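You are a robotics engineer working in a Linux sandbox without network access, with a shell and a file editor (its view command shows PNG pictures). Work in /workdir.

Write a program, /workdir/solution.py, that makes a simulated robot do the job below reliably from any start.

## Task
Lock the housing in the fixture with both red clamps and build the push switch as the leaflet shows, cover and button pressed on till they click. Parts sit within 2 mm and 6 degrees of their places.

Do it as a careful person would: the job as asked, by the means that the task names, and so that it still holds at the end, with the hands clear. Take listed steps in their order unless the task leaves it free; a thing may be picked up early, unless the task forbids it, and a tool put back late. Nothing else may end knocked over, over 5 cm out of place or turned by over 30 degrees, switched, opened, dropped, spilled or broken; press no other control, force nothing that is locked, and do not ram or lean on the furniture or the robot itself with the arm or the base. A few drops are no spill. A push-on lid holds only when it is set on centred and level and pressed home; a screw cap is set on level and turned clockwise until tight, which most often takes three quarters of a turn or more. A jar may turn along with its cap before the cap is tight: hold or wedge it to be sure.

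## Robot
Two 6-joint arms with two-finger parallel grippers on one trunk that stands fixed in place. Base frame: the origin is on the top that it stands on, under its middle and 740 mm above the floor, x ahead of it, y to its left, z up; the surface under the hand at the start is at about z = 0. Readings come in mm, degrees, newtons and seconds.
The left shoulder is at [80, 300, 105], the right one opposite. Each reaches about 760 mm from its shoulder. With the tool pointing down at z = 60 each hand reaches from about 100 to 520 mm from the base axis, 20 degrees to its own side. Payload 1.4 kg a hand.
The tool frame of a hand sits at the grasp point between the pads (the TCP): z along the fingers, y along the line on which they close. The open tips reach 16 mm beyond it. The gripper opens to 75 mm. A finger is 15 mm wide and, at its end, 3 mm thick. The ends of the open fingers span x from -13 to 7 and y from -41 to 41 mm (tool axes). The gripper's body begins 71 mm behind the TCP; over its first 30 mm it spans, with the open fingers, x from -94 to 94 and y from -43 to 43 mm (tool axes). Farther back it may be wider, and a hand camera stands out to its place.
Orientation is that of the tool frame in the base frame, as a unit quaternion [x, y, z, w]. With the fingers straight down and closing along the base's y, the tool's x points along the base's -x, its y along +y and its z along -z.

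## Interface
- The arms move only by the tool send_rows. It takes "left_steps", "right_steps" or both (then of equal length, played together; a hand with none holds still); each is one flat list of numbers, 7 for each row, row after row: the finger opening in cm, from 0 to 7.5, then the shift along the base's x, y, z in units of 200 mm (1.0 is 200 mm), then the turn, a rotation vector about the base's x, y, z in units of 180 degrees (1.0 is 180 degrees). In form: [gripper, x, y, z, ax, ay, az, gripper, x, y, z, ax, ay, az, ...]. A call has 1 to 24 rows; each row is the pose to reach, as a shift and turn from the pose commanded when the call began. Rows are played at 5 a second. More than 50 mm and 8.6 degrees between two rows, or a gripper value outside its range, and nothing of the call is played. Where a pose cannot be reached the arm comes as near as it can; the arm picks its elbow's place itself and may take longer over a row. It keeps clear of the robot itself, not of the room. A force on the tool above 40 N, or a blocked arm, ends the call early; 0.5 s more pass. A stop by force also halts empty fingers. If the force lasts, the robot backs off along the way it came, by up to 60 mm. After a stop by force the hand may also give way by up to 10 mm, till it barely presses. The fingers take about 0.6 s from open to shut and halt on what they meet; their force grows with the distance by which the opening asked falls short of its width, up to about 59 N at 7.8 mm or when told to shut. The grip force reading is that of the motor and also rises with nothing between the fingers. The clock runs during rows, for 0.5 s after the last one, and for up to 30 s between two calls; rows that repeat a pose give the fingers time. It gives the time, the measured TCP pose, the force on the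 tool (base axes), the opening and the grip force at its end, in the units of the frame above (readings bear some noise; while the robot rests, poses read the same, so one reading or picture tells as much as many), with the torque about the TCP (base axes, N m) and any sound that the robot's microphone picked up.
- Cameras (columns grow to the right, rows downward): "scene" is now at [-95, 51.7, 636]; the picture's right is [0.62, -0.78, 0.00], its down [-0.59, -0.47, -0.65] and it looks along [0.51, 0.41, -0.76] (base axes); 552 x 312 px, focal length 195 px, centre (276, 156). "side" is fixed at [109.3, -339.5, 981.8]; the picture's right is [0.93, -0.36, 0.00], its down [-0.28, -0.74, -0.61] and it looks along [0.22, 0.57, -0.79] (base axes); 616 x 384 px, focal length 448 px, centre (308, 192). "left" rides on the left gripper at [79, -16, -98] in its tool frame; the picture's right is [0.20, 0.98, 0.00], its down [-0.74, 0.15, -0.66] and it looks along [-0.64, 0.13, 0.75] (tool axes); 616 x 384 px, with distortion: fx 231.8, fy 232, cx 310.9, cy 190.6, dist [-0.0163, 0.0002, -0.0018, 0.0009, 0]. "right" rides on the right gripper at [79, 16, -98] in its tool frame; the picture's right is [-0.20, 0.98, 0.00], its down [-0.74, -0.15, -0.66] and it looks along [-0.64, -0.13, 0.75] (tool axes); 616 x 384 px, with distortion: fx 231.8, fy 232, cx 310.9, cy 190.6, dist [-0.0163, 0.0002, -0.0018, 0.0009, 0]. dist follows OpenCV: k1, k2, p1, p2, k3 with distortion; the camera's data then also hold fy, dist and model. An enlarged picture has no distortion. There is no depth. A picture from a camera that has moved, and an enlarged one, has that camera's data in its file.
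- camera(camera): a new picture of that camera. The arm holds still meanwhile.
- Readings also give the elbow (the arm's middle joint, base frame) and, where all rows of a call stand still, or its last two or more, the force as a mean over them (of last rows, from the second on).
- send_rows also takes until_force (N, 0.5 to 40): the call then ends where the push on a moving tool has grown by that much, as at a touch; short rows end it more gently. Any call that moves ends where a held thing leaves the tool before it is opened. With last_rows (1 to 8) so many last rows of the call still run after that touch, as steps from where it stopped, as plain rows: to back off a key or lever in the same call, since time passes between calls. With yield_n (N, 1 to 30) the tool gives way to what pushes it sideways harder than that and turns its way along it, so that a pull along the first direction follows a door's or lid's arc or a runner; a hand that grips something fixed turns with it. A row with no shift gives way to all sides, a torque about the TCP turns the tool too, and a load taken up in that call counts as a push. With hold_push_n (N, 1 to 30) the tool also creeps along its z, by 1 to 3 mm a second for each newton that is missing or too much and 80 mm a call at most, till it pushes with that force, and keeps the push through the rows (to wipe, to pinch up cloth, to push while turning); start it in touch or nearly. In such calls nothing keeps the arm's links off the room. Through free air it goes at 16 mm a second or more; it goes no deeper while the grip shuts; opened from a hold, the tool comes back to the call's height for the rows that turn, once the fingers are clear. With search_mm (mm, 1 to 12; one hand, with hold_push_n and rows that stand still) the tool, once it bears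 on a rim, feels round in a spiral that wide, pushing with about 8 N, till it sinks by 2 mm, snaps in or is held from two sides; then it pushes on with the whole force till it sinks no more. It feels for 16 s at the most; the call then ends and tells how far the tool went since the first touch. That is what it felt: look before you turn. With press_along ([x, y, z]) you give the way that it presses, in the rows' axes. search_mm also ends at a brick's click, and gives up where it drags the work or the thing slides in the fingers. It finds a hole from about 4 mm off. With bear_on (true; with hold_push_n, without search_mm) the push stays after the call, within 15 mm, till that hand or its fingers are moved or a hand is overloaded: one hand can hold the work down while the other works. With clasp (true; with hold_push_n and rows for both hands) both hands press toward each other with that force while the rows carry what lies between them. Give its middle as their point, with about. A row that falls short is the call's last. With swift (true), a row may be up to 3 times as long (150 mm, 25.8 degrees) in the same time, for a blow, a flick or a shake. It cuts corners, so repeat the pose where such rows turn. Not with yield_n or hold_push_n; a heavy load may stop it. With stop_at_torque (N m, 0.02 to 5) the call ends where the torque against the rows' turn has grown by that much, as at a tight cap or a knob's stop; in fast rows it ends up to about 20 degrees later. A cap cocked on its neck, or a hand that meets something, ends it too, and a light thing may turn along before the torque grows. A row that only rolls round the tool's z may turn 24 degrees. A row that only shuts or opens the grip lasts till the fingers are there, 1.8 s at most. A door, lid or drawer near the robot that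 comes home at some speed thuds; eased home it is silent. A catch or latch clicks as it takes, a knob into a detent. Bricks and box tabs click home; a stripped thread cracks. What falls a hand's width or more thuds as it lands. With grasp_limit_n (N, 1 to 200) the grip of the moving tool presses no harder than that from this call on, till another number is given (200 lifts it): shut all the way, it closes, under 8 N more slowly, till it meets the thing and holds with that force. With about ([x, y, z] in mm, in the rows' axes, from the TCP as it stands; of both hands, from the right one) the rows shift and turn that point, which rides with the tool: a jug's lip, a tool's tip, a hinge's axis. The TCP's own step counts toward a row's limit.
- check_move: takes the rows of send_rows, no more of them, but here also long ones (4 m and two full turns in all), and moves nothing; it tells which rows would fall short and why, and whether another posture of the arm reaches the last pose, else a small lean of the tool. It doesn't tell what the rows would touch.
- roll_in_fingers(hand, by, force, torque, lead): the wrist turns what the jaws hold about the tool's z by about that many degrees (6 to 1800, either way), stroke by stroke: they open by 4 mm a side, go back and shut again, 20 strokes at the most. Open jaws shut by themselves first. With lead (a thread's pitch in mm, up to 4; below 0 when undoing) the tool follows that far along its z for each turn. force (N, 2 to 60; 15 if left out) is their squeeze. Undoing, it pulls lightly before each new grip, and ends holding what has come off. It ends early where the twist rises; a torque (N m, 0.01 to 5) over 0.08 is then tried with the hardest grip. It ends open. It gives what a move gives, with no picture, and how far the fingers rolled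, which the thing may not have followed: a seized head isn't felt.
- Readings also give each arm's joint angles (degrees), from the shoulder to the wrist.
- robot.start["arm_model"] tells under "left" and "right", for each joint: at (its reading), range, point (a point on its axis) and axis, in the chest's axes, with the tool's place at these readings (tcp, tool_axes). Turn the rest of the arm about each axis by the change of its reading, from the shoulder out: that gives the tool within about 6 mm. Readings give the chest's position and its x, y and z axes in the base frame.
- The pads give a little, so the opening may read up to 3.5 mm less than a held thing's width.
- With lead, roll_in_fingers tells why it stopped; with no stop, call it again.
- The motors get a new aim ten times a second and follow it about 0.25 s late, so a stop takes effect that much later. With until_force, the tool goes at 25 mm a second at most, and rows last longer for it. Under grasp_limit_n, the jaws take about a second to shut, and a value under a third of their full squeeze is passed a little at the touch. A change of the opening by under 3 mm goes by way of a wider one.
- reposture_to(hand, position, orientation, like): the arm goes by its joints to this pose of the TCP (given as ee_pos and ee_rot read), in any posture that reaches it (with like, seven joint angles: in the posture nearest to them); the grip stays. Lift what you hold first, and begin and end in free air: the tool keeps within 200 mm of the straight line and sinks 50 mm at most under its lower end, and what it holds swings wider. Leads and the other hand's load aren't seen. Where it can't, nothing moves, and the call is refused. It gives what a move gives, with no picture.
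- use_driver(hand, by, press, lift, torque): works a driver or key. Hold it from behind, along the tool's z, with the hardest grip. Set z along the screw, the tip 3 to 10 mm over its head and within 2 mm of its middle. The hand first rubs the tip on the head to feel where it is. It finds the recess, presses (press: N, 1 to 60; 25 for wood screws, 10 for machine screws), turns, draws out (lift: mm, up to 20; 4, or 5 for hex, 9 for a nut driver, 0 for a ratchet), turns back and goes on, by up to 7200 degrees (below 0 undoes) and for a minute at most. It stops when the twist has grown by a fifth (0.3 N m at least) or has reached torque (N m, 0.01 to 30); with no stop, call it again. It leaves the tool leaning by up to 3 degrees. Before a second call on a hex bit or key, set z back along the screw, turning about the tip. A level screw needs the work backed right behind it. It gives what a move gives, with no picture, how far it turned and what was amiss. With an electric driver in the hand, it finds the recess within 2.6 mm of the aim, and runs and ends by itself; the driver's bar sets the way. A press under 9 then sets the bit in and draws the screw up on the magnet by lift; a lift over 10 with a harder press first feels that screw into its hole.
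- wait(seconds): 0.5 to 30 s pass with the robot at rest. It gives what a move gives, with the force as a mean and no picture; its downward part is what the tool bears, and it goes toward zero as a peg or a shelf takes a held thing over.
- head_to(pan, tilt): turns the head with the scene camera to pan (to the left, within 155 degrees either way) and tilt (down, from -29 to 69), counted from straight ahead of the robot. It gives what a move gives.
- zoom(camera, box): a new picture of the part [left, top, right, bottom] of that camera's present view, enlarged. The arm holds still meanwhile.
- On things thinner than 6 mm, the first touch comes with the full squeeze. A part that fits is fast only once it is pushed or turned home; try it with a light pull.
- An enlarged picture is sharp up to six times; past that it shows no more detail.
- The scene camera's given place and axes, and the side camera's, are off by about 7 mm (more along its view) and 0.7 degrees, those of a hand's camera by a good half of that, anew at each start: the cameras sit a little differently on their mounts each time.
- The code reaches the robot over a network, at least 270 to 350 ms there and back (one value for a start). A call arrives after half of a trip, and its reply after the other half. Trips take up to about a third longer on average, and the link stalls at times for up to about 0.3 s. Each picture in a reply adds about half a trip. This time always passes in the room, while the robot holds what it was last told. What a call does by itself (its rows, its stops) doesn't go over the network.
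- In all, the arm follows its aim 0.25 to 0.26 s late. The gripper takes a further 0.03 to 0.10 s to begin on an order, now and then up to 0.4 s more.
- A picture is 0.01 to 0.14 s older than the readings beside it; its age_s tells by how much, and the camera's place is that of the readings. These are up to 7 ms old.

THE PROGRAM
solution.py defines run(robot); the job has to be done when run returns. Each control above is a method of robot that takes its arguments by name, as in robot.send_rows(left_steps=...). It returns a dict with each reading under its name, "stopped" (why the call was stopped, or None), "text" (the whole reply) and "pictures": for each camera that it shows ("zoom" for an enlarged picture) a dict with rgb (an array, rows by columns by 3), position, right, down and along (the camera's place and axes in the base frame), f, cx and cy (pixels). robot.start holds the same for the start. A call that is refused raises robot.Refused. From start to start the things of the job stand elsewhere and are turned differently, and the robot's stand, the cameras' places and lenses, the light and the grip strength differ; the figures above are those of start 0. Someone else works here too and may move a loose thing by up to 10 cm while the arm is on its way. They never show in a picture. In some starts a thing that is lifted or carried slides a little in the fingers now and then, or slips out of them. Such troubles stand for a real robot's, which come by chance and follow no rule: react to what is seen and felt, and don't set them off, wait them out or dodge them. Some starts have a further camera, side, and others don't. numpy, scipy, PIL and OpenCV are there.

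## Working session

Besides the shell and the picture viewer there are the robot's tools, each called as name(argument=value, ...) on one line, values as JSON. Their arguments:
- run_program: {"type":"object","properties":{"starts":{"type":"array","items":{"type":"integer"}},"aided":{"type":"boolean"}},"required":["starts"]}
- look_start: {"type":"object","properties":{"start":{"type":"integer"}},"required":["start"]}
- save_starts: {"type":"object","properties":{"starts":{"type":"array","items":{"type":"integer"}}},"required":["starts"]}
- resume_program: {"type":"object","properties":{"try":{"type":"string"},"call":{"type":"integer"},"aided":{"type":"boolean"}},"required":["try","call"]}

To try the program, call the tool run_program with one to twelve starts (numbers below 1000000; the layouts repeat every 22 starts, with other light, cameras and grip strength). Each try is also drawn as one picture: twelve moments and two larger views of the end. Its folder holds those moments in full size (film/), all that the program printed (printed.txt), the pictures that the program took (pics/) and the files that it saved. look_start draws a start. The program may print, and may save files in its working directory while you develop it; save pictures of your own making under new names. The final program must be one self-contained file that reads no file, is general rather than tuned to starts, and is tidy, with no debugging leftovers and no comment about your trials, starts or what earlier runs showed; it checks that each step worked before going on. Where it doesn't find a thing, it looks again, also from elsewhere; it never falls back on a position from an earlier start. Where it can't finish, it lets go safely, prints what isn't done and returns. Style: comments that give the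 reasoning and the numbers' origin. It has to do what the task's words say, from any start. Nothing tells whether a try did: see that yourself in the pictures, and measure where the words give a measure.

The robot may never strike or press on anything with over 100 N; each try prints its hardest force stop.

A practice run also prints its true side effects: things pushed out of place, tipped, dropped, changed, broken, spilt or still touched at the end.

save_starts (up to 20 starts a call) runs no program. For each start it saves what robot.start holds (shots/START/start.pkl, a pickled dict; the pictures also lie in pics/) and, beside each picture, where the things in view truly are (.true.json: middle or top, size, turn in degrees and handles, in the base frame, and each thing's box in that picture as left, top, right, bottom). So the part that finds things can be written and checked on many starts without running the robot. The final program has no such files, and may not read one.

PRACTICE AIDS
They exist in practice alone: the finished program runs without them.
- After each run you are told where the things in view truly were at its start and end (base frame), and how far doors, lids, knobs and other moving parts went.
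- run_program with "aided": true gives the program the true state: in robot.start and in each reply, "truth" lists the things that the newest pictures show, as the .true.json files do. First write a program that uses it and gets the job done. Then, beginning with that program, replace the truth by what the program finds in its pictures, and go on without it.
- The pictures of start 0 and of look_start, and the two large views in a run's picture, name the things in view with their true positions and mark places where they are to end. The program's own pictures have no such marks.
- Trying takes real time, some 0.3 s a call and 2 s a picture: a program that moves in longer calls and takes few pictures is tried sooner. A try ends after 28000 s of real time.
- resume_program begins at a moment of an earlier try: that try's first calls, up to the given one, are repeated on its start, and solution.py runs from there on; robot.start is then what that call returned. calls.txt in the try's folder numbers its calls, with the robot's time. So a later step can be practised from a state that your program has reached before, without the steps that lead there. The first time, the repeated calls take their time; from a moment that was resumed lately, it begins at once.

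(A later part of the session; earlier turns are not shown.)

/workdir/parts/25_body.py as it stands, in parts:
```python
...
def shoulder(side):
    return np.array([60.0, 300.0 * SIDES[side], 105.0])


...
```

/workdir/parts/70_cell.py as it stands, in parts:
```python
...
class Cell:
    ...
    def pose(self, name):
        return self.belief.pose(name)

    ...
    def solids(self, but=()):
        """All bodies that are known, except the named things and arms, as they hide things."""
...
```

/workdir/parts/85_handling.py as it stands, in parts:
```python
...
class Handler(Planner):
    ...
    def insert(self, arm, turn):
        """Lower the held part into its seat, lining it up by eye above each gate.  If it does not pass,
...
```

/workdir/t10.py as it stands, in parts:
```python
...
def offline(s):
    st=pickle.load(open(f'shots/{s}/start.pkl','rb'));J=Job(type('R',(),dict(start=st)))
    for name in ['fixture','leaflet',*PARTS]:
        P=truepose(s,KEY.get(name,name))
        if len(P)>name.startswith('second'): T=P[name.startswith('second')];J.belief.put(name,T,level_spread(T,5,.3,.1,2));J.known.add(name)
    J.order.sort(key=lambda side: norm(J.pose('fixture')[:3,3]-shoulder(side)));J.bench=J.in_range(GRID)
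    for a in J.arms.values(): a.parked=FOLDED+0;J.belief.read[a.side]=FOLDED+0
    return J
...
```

```bash
cd /workdir && cat parts/85_handling.py parts/90_job.py
```

```text
# ======================================================================================
# Picking up, setting down, fitting and pressing
# ======================================================================================

GRIP_FORCE = 35


class Handler(Planner):
    def __init__(self, robot):
        super().__init__(robot)
        self.attempt = None         # the side and tool pose of what is being tried
        self.fitted, self.snapped = set(), set()
        self.presses = dict.fromkeys(PARTS, 0)

    def confirm(self, arm, name):
        if not self.look(arm, name)[0]:
            if name in PARTS:
                self.lose(name)
            raise Setback(f"the {name} is not where it was")

    def close_on(self, arm, name, grasp, opening):
        """Come down over a thing, lining up by eye, and grip it.  Gives the way back, as a function of the tool's pose."""
        def target():
            return self.pose(name) @ grasp.approach

        def above(T):
            return backed_off(T, rise if vertical else rise / -T[2, 2], vertical)

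        vertical, gap = self.belief.parent[name] is not None, (opening - grasp.span) / 2
        top = apply(self.pose(name), kind_of(name).corners)[:, 2].max()
        rise = top + 10 - apply(target(), lattice((-6, 6), (-opening / 2, opening / 2), [TIP]))[:, 2].min()
        self.call_on(arm)
        self.attempt, arm.grip = (arm.side, target()), opening
        self.travel(arm, arm.solve(above(target())))
        for _ in range(1 if gap > 7 else 3):
            self.confirm(arm, name)
            if not arm.settle(above(target()), within=gap / 4, height=4):
                break
        arm.move(target())
        for _ in range(2):
            self.confirm(arm, name)
            if not arm.settle(target(), within=1.3):
                break
        arm.set_fingers(0, grasp_limit_n=GRIP_FORCE)
        if not max(grasp.width - 5, 2) < arm.opening < grasp.span + 2.5:
            arm.set_fingers(opening)
            arm.move(above(arm.T))
            raise Setback(f"the fingers did not close on the {name}")
        return above

    def pick(self, arm, name, grasp, opening):
        above = self.close_on(arm, name, grasp, opening)
        # The pads have centred the part and turned it square to themselves.
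        T, pad = self.belief.relative(arm.tool, name)[0], apply(grasp.T, PAD)
        square = Rotation.align_vectors([[0, 1, 0]], [T[:3, :3] @ grasp.T[:3, 1]])[0].as_matrix() @ T[:3, :3]
        self.belief.put(name, pose(square, apply(T, pad) * (1, 0, 1) - square @ pad), np.zeros((6, 6)), arm.tool)
        arm.held, arm.width = name, max(grasp.width, arm.opening)
        skew = norm(to_twist(inv(grasp.T) @ grasp.approach)[3:])
        self.may_slide(arm, 0.8 + skew / 8, 0.4 + skew / 20, 0.7 + skew / 2, 2 + skew / 4)
        say("closed", arm.opening, grasp.width, grasp.span)
        arm.move(shift(z=4) @ arm.T, shift(z=4) @ above(arm.T))
        self.check_hold(arm)

    def may_slide(self, arm, along, across, twist, swing):
        """Allow for the held part to shift along the pads and across them, to twist, and to swing between them."""
        A = adjoint(inv(self.belief.value[arm.held]) @ shift(*PAD))
        self.belief.loosen(arm.held, A @ spread(along, across, along, twist, swing, twist) @ A.T)

    def landmarks(self):
        """The large things from which the seats are reckoned."""
        return ["fixture"] + [name for name in ("housing", "cover") if name in self.fitted]

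    def check_hold(self, arm, at_seat=False):
        """Measure how the part sits in the fingers now, since it may have slid, and where its seat is."""
        name = arm.held
        self.may_slide(arm, 0.5, 0.1, 0.2, 1.5)
        view = self.picture(arm, name, *[SEATS[name].base] * at_seat)
        if at_seat and not any([self.measure(view, landmark) for landmark in self.landmarks()]):
            raise Setback("the fixture cannot be made out")
        if not self.measure(view, name):
            self.may_slide(arm, 3, 0.3, 1, 10)
            if not self.measure(view, name):
                raise Setback(f"the {name} cannot be made out in the fingers")

    def let_go(self, arm, wider, base, T, doubt):
        """Open by so many mm; the part is then taken to lie at T in its base."""
        arm.relax()
        arm.set_fingers(arm.width + wider)
        self.belief.put(arm.held, T, doubt, base)
        arm.held = None

    def set_down(self, arm, touch, rest):
        name = arm.held
        tool = touch @ inv(self.belief.value[name])
        self.attempt = arm.side, tool
        self.travel(arm, arm.solve(backed_off(tool, 30, False)))
        arm.move(shift(z=4) @ tool)
        arm.move(shift(z=-5) @ tool, touching=True)        # the arm knows the bench's height to about 3 mm
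        self.let_go(arm, 14, None, rest, level_spread(rest, 4, 0.3, 0.1, 6))
        arm.move(backed_off(arm.T, 38, False))
        self.confirm(arm, name)

    def drag(self, name):
        """Bring a part that cannot be gripped nearer: lay the shut fingertips on its top and draw it along."""
        choice = self.belief.parent[name] is None and self.choose_stroke(name)
        if not choice:
            raise Setback(f"the {name} cannot be gripped")
        arm, stroke, move = choice
        self.call_on(arm)
        self.attempt, arm.grip = (arm.side, self.pose(name) @ stroke), 0
        dip = arm.dip(self.pose(name)[:3, 3])
        hold = self.pose(name) @ stroke
        self.travel(arm, arm.solve(hold) - 20 * dip)
        for _ in range(2):
            self.confirm(arm, name)
            goal = arm.solve(self.pose(name) @ stroke)
            if arm.room(goal) > 0:
                hold = self.pose(name) @ stroke
            arm.follow([arm.solve(hold) - 8 * dip])
        # A shoulder command 2 degrees beyond the touch presses with about 3 N at this reach.
        path = arm.solve(np.array([shift(*t * move) @ hold for t in np.linspace(0, 1, 16)]))
        arm.follow([path[0], *path + (0, 2, 0, 0, 0, 0)], touching=True)
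        say("dragged", fmt(inv(shift(*move) @ hold) @ arm.T), arm.force)
        arm.follow([arm.joints - 30 * dip], touching=True)
        T = shift(*move) @ self.pose(name)
        self.belief.put(name, T, level_spread(T, 12, 0.3, 0.1, 15))
        self.known.discard(name)
        self.hints[PARTS[name]] = [Hint(1, T[:3, 3] - t * move) for t in (0, 0.8)]

    def push(self, arm, name, force):
        """Press straight down, ever harder, until something snaps or the force (N) is reached.  The
        reading is rough, but it keeps the push clear of the robot's own stop at 40 N."""
        start, heard = arm.T, len(arm.sounds)
        for push in np.arange(6, force + 1, 6):
            arm.follow([arm.solve(shift(z=-push / STIFFNESS) @ start)], touching=True)
            say("push", push, fmt(self.belief.relative("fixture", arm.tool)[0]), arm.force, arm.sounds[heard:])
            if arm.sounds[heard:] or arm.force > min(force + 6, 28) or arm.T[2, 3] < start[2, 3] - 8:
                break

    def note_snap(self, arm, name, heard):
        if SEATS[name].snaps and any("snap" in sound or "click" in sound for sound in arm.sounds[heard:]):
            self.snapped.add(name)

    def insert(self, arm, turn):
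        """Lower the held part into its seat, lining it up by eye above each gate.  If it does not pass,
        the next tries aim a little aside, first along the fingers' x, which the camera judges worst."""
        name, seat, heard = arm.held, SEATS[arm.held], len(arm.sounds)

        def tool_at(z, aside=(0, 0)):
            T = self.seat(name, turn, z) @ inv(self.belief.value[name])
            return shift(*T[:2, :2] @ aside) @ T

        def height():
            return self.belief.relative(seat.base, name)[0][2, 3]

        def lower(gate, aside):
            """Gives whether the part passed the gate."""
            for look in range(4):
                above = tool_frame(arm.side, arm.solve(tool_at(gate - 1, aside)) - 5.5 * dip) @ self.belief.value[arm.tool]
                if not arm.settle(above, within=0.6, point=self.belief.value[name][:3, 3]) and look:
                    break
                self.check_hold(arm, at_seat=True)
            say("entry", fmt(inv(self.seat(name, turn, gate)) @ self.pose(name)))
            path, last = [arm.joints + t * (height() - gate + 3) * dip for t in (0.5, 1)], gate == seat.gates[-1]
            if last:
                # Aiming 12 mm too deep presses it home with about 6 N.
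                path += [arm.solve(tool_at(z, aside)) for z in np.arange(gate - 6, seat.z - 12, -4)]
            arm.follow(path, touching=True)
            say("down", fmt(inv(self.seat(name, turn, 0)) @ self.pose(name)), arm.force, arm.sounds[heard:])
            if last and seat.snaps and not arm.sounds[heard:]:
                self.push(arm, name, 12)        # much more would slide the part in the fingers
            self.note_snap(arm, name, heard)
            if name in self.snapped:
                return True
            self.check_hold(arm, at_seat=True)
            say("seen", fmt(inv(self.seat(name, turn, 0)) @ self.pose(name)))
            return height() < min(gate - 1.5, seat.z + (1.5 if seat.snaps else 4) if last else gate)

        self.attempt, dip = (arm.side, tool_at(seat.z + 3)), arm.dip(self.seat(name)[:3, 3])
        self.travel(arm, arm.solve(tool_at(seat.gates[0] + 22)))
        self.check_hold(arm, at_seat=True)
        for gate in seat.gates:
            for aside in ((0, 0), (0, 0), (1.4, 0), (-1.4, 0), (0, 1.2), (0, -1.2)):
                if name in self.snapped or lower(gate, aside):
                    break
                arm.move(shift(z=gate + 4 - height()) @ arm.T, touching=True)
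            else:
                raise Setback(f"the {name} does not go in")
        self.let_go(arm, 5, seat.base, upright(seat.x, seat.y, turn, seat.z), spread(0.4, 0.4, 0.5 if name in self.snapped else 2, 0.7, 0.7, 0.7))
        arm.move(shift(z=28) @ arm.T)
        self.check_seat(arm, name)

    def off_seat(self, name):
        """How far (mm) a part lies beside or above its seat, and its tilt.  It cannot lie below."""
        T = inv(self.seat(name)) @ self.pose(name)
        return norm([*T[:2, 3], max(T[2, 3], 0)]), tilt_of(T)

    def check_seat(self, arm, name):
        """Measure a part that should be in its seat, from a second place if it is not made out at once."""
        for again in (False, True):
            view = self.picture(arm, name, SEATS[name].base)
            for landmark in self.landmarks():
                self.measure(view, landmark)
            if self.measure(view, name):
                break
            self.belief.loosen(name, spread(2, 2, 5, 6, 6, 4))
            arm = None if again else self.go_and_see(self.pose(name)[:3, 3], 170, afresh=True)
            if arm is None:
                self.lose(name)
                raise Setback(f"the {name} is not in its place")
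        distance, tilt = self.off_seat(name)
        say("seat", name, fmt(inv(self.seat(name)) @ self.pose(name)))
        # The job allows 2 mm and 6 degrees.  A part that has snapped or was pressed can be nowhere but home,
        # so its picture only has to rule out that it has come off again.
        sure = name in self.snapped or self.presses[name] > 0
        if distance < (3.5 if sure else 2) and tilt < 5 and (name in self.snapped or not SEATS[name].snaps):
            self.fitted.add(name)
        else:
            self.snapped.discard(name)

    def press(self, name):
        """Press a part home with the fingertips."""
        kind, span, choices = kind_of(name), SEATS[name].span, []
        point = np.array([0, 0, kind.size[2] + 4 if name != "housing" else HOUSING_TOP + 4])
        options = [pinch(point, yaw, pitch) for yaw in range(90, 450, 180 if span > 20 else 90) for pitch in (0, -10, 10, -20, 20)]
        for arm in self.arms.values():
            costs = self.awkwardness(arm, self.pose(name) @ options, span, self.obstacles(arm, name), 0.5, True)
            choices += [(cost + (180 - tilt_of(T)) / 10, arm, T) for cost, T in zip(costs, options)]
        cost, arm, T = min(choices, key=lambda choice: choice[0])
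        if not np.isfinite(cost):
            raise Setback(f"the {name} cannot be pressed")
        self.call_on(arm)
        self.attempt, arm.grip, heard = (arm.side, self.pose(name) @ T), span, len(arm.sounds)
        self.travel(arm, arm.solve(shift(z=20) @ self.pose(name) @ T))
        for rise in (20, 5):
            self.look(arm, SEATS[name].base, name)
            arm.settle(shift(z=rise - 2) @ self.pose(name) @ T, within=1.0)
        arm.move(self.pose(name) @ T, touching=True)
        self.push(arm, name, 30 if SEATS[name].snaps else 12)
        self.note_snap(arm, name, heard)
        self.presses[name] += 1
        arm.relax()
        arm.set_fingers(span)
        arm.move(shift(z=25) @ arm.T)
        arm.set_fingers(45)         # out of the camera's way
        self.belief.loosen(name, spread(0.5, 0.5, 3, 3, 3, 1))
        self.check_seat(arm, name)

    # ---- The clamps ---------------------------------------------------------------------

    def clamp_angle(self, name):
        return -CLAMPS[name] * yaw_of(self.belief.value[name])

    def measure_clamp(self, arm, name, expected):
        """Find a clamp's angle: near the expected one, or else wherever it fits best."""
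        def assume(angle):
            self.belief.put(name, clamp_pose(CLAMPS[name], angle), spread(0.3, 0.3, 0.3, 0.1, 0.1, 4), "fixture")

        def merit(angle):
            assume(angle)
            return self.fit(view, name).merit

        assume(expected)
        view = self.picture(arm, name, "housing")
        for landmark in self.landmarks():
            self.measure(view, landmark)
        if not self.measure(view, name):
            assume(max(range(0, 91, 10), key=merit))
            self.measure(view, name)

    def turn_clamp(self, name):
        """Take a clamp by its wing and turn it toward shut, as far as one hold allows.  It clicks at 90
        degrees; the hand goes 4 further, since the wrist trails under load."""
        def clamp_at(angle):
            return self.pose("fixture") @ clamp_pose(CLAMPS[name], angle)

        angles, choices = np.linspace(self.clamp_angle(name), 94, 13), []
        options = [Grasp(T, 7.8, (pitch / 20) ** 2, T, 7.8) for yaw in (90, 270) for pitch in range(-30, 31, 10) for T in [pinch((0, 0, 90.5), yaw, pitch)]]
        for arm in self.arms.values():
            costs = self.awkwardness(arm, [clamp_at(angle) @ grasp.T for grasp in options for angle in angles], 24,
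                                     self.obstacles(arm, name), 2.5, True).reshape(len(options), -1)
            for grasp, along, count in zip(options, costs, np.isfinite(costs).cumprod(1).sum(1)):
                if count > 2:
                    choices.append((along[:count].max() + grasp.cost + (count < len(angles)) * (STAGING + 5 - count / 3), arm, grasp, count))
        if not choices:
            raise Setback(f"the {name} is out of reach")
        _, arm, grasp, count = min(choices, key=lambda choice: choice[0])
        above = self.close_on(arm, name, grasp, 24)
        hold, heard = inv(clamp_at(self.clamp_angle(name))) @ arm.T, len(arm.sounds)
        arm.move(*[clamp_at(angle) @ hold for angle in angles[1:count]], touching=True)
        say("turned", fmt(inv(self.pose("fixture")) @ arm.T @ inv(hold)), self.robot.last[arm.side + "_wrist_force"], arm.sounds[heard:])
        arm.relax()
        arm.set_fingers(24)
        arm.move(above(arm.T))
        self.belief.loosen("housing", spread(0.2, 0.2, 0.3, 0.2, 0.2, 0.2))
        self.measure_clamp(arm, name, min(90, angles[count - 1]))
        say("clamp", name, self.clamp_angle(name))
        if self.clamp_angle(name) > (80 if arm.sounds[heard:] else 87):
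            self.fitted.add(name)

# ======================================================================================
# The job
# ======================================================================================

STEPS = ["housing", *CLAMPS, *list(PARTS)[1:]]      # the leaflet's order


class Job(Handler):
    def deliver(self, arm):
        """Fit the held part, or set it down if a new grasp serves better."""
        name = arm.held
        grasp = Grasp(inv(self.belief.value[name]), arm.width)
        (fitting,), (turn,) = self.fitting_costs(arm, name, [grasp])
        staging, touch, rest = self.staging(arm, name, grasp) if fitting > STAGING else (np.inf, None, None)
        say("deliver", name, fitting, staging)
        if not np.isfinite(min(fitting, staging)):
            raise Setback(f"there is nowhere to put the {name}")
        if fitting < staging:
            self.presses[name] = 0
            self.insert(arm, turn)
        else:
            self.set_down(arm, touch, rest)

    def advance(self, name):
        """Do whatever brings a step nearer to its end, judging by where things are now."""
        self.attempt = None
        holders = [arm for arm in self.arms.values() if arm.held]
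        if name in CLAMPS:
            self.turn_clamp(name)
        elif holders:
            self.deliver(holders[0])
        elif name not in self.known:
            self.find(name)
        elif self.belief.parent[name] and self.off_seat(name)[0] < 10 and self.presses[name] < 2:
            self.press(name)
        else:
            choice = self.choose_grasp(name)
            if choice:
                self.pick(choice[0], name, *choice[1:])
            else:
                self.drag(name)

    def recover(self):
        """After a setback: note what failed, find out what the hands hold, and get them into free air."""
        if self.attempt:
            self.failures.append(self.attempt)
        for arm in self.arms.values():
            if arm.held:
                arm.set_fingers(0)
                if arm.opening < max(arm.width - 8, 2):
                    self.lose(arm.held)
                    arm.held = None
            elif arm.grip == 0 and arm.opening > 2:
                arm.set_fingers(arm.opening + 12)
            if self.clearance(arm, arm.joints[None], arm.opening, self.obstacles(arm), floor=TALLEST_PART)[0] < TRAVEL_ROOM:
                ways = [backed_off(arm.T, 35, vertical) for vertical in (True, False)]
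                arm.move(max(ways, key=lambda T: min(arm.room(arm.solve(T)), 0)), touching=True)

    def insist(self, action, done, tries):
        """Repeat an action until it is done, recovering from setbacks."""
        troubled = False
        for _ in range(tries):
            if done():
                break
            try:
                if troubled:
                    troubled = False
                    self.recover()
                action()
            except (Setback, self.robot.Refused) as trouble:
                print(f"setback: {trouble}")
                say("SETBACK", trouble)
                troubled = True
        return done()

    def build(self):
        if not self.insist(self.survey, lambda: "left clamp" in self.known, 3):
            return
        # The surest hints come first, so that a part that is found cannot be taken for another.
        for name in sorted(PARTS, key=lambda name: -max([hint.quality for hint in self.hints[PARTS[name]]] + [0])):
            self.insist(lambda: self.find(name), lambda: name in self.known, 2)
        for name in STEPS:
            self.stages.clear()
            if not self.insist(lambda: self.advance(name), lambda: name in self.fitted, 24):
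                return

    def finish(self):
        for arm in self.arms.values():
            self.insist(lambda: self.park(arm), arm.is_parked, 3)
        missing = [name for name in STEPS if name not in self.fitted]
        print("not done: " + ", ".join(missing) if missing else "the switch is built and clamped")


def run(robot):
    job = Job(robot)
    job.build()
    job.finish()
```

```bash
cd /workdir && cat lib.py t11.py t10.py tr.sh ed.py && ls shots runs
```

```text
import sys,json,glob,pickle,time;sys.path.insert(0,'/workdir/src')
for f in sorted(glob.glob('/workdir/parts/*.py')): exec(compile(open(f).read(),f,'exec'))
from dev import readlog
np.set_printoptions(precision=2,suppress=True,linewidth=170)
LAY={int(k):v for k,v in json.load(open('/workdir/layouts.json')).items()}
def truepose(s,name):
    if name=='fixture':
        a,b=[np.array(next(t for t in LAY[s] if t['name'].startswith(n))['pivot']) for n in('left sw','right sw')]
        return [upright(*((a+b)/2)[:2],np.degrees(np.arctan2(*(b-a)[1::-1])))]
    return [upright(*t['centre'][:2],t['yaw']) for t in LAY[s] if name in t['name'] and 'yaw' in t]
def scenepics(s):
    L=readlog(glob.glob(f'/workdir/runs/01[12]_start{s}')[0])
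    return [r['pictures']['scene'] for n,k,r in L if n=='camera'][0],[r['pictures']['zoom'] for n,k,r in L if n=='zoom'],L
def mosaic(s):
    full,Z,L=scenepics(s);Z=Z[:9];T=[]
    for k,p in enumerate(Z):
        ref=full['rgb'][k//3*104:k//3*104+104,k%3*184:k%3*184+184].astype(float);sm=cv2.resize(p['rgb'],(184,104),interpolation=cv2.INTER_AREA).astype(float)
        T.append(np.clip(p['rgb']*np.median((ref+1)/(sm+1),(0,1)),0,255).astype('uint8'))
    return View({**Z[0],'rgb':np.vstack([np.hstack(T[j*3:j*3+3]) for j in range(3)])})
def draw(view,shape,T,others=(),k=2,col=(0,255,255),im=None):
    if im is None: im=cv2.resize(view.rgb[:,:,::-1],None,fx=k,fy=k,interpolation=cv2.INTER_CUBIC)
    seen=seen_samples(view,shape,T,others)
    if seen.sum()==0: return im
    uv,n,J,sp=view.edges_of(shape,T,seen);o,sure=view.nearest_edges(uv,n,.8)
    for (u,v),s in zip((uv+.5)*k-.5,sure): cv2.circle(im,(int(round(u*8)),int(round(v*8))),6,col if s>.4 else (255,0,255),-1,cv2.LINE_AA,3)
    return im
def drawsolid(view,solid,im,k=2,col=(0,255,0)):
    uv=(view.project(solid.corners)+.5)*k-.5
    cv2.polylines(im,[cv2.convexHull(np.round(uv).astype(np.int32))],True,col,1,cv2.LINE_AA)
def crop(im,view,P,k,w,h):
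    u,v=(view.project(np.array(P,float))*k).astype(int);im=cv2.copyMakeBorder(im,h,h,w,w,cv2.BORDER_CONSTANT);u=np.clip(u,0,im.shape[1]-2*w);v=np.clip(v,0,im.shape[0]-2*h);return im[v+h-h//2:v+h+h-h//2,u+w-w//2:u+w+w-w//2]
def loadfit(f):
    d=pickle.load(open(f,'rb'));rgb=cv2.imdecode(d['rgb'],1)
    v=View(dict(rgb=rgb,f=d['f'],cx=d['centre'][0]+.5,cy=d['centre'][1]+.5,right=d['T'][:3,0],down=d['T'][:3,1],along=d['T'][:3,2],position=d['T'][:3,3]))
    return v,d
def fmt(T): return '(%.1f %.1f %.1f | %.1f %.1f %.1f)'%tuple(to_twist(T))
from t10 import *
out=[]
lib.say=lambda *a: out.append(a)
for s in map(int,sys.argv[1:]):
    J=offline(s);line=f'{s}:'
    for n in PARTS:
        if n not in J.known: line+=f' [{n} unseen]';continue
        J.stages.clear();t=time.time();c=J.choose_grasp(n);t=time.time()-t;cost=out[-1][2];T=J.pose(n)
        d=min((T[:2,3]-shoulder(x)[:2] for x in SIDES),key=norm)
        if cost>9: line+=f' {n[:9]} {cost} {t:.0f}s s{c and round(c[1].span-c[1].width)} r{norm(d):.0f} y{wrap(yaw_of(T)-np.degrees(np.arctan2(d[1],d[0])),180):.0f} {c[0].side[0] if c else ""};'
        J.belief.put(n,upright(SEATS[n].x,SEATS[n].y,0,SEATS[n].z),np.eye(6)*.1,SEATS[n].base)
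        if n=='housing':
            for c,e in CLAMPS.items(): J.belief.put(c,clamp_pose(e,90),np.eye(6)*.1,'fixture');J.known.add(c)
    print(line,flush=True)
from harness import *
lib.say=print
def offline(s):
    st=pickle.load(open(f'shots/{s}/start.pkl','rb'));J=Job(type('R',(),dict(start=st)))
    for name in ['fixture','leaflet',*PARTS]:
        P=truepose(s,KEY.get(name,name))
        if len(P)>name.startswith('second'): T=P[name.startswith('second')];J.belief.put(name,T,level_spread(T,5,.3,.1,2));J.known.add(name)
    J.order.sort(key=lambda side: norm(J.pose('fixture')[:3,3]-shoulder(side)));J.bench=J.in_range(GRID)
    for a in J.arms.values(): a.parked=FOLDED+0;J.belief.read[a.side]=FOLDED+0
    return J
if __name__=='__main__':
  for s,n in((10,'orange terminal'),(20,'housing'),(18,'cover')):
    J=offline(s);t=time.time();J.choose_grasp(n);J.choose_stroke(n);print(time.time()-t)
#!/bin/bash
# tr.sh RUN [from] [to] [grep -v pattern]
sed 's/np.float64//g;s/np.float32//g;s/array//g;s/  */ /g' /workdir/runs/$1*/trace.txt | awk -v a=${2:-0} -v b=${3:-9999} '{n=$0; sub(/^\[ */,"",n); n=n+0; if($0 !~ /^\[/ || (n>=a && n<=b)) print}' | grep -Ev "${4:- fit | route | settle |hints|inspect|FIND|FOUND|plates|deliver}" | cut -c1-${W:-190}
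def sub(f,a,b,n=1):
    import glob
    p=glob.glob(f'/workdir/parts/{f}*.py')[0];s=open(p).read()
    assert s.count(a)>=1,(f,a[:60]);assert n==0 or s.count(a)==n,(f,a[:60],s.count(a))
    open(p,'w').write(s.replace(a,b))
def between(f,a,z,b):
    import glob
    p=glob.glob(f'/workdir/parts/{f}*.py')[0];s=open(p).read()
    i=s.index(a);j=s.index(z,i) if z else len(s);open(p,'w').write(s[:i]+b+s[j:])
runs:
002_start1
004_start0
005_start0
006_start0
007_start0
008_start0
009_start0
010_start0
011_start0
011_start1
011_start10
011_start2
011_start3
011_start4
011_start5
011_start6
011_start7
011_start8
011_start9
012_start11
012_start12
012_start13
012_start14
012_start15
012_start16
012_start17
012_start18
012_start19
012_start20
012_start21
013_start0
014_start13
015_start0
015_start13
016_start13
016_start2
017_start13
018_start9
019_start9
020_start9
021_start9
022_start9
023_start9
024_start9
025_start9
026_start9
027_start9
028_start9
029_start9
030_start0
030_start13
031_start13
032_start0
032_start9
033_start10
033_start18
033_start20
034_start4

shots:
0
1
10
11
12
13
14
15
16
17
18
19
2
20
21
22
23
24
25
3
4
5
6
7
8
9
```

```bash
cd /workdir && cat > v/map.py <<'EOF'
import sys;sys.path.insert(0,'/workdir')
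from t10 import *
def mapim(J,k=0.55):
    im=np.full((int(1000*k),int(1700*k),3),255,np.uint8)
    P=lambda p:(np.c_[(850-p[:,1])*k,(880-p[:,0])*k]).astype(np.int32)
    for s in J.solids(SIDES): cv2.polylines(im,[cv2.convexHull(P(s.corners))],True,(90,90,90),1,cv2.LINE_AA)
    for n in PARTS:
        if n in J.known: cv2.putText(im,n[:3],tuple(int(x) for x in P(J.pose(n)[None,:3,3])[0]+(6,-6)),0,.4,(0,0,200),1)
    for side in SIDES:
        for r in(700,770): cv2.circle(im,tuple(int(x) for x in P(shoulder(side)[None])[0]),int(r*k),(255,200,150),1)
    return im
if __name__=='__main__':
    ims=[]
    for s in map(int,sys.argv[1:]):
        im=mapim(offline(s));cv2.putText(im,str(s),(10,30),0,1,(0,0,0),2);ims.append(im)
    if len(ims)%2: ims.append(ims[0]*0)
    cv2.imwrite('v/a.png',np.vstack([np.hstack(ims[i:i+2]) for i in range(0,len(ims),2)]))
EOF
python3 v/map.py 8 10 18 20 21 16
```

```text
(no output)
```

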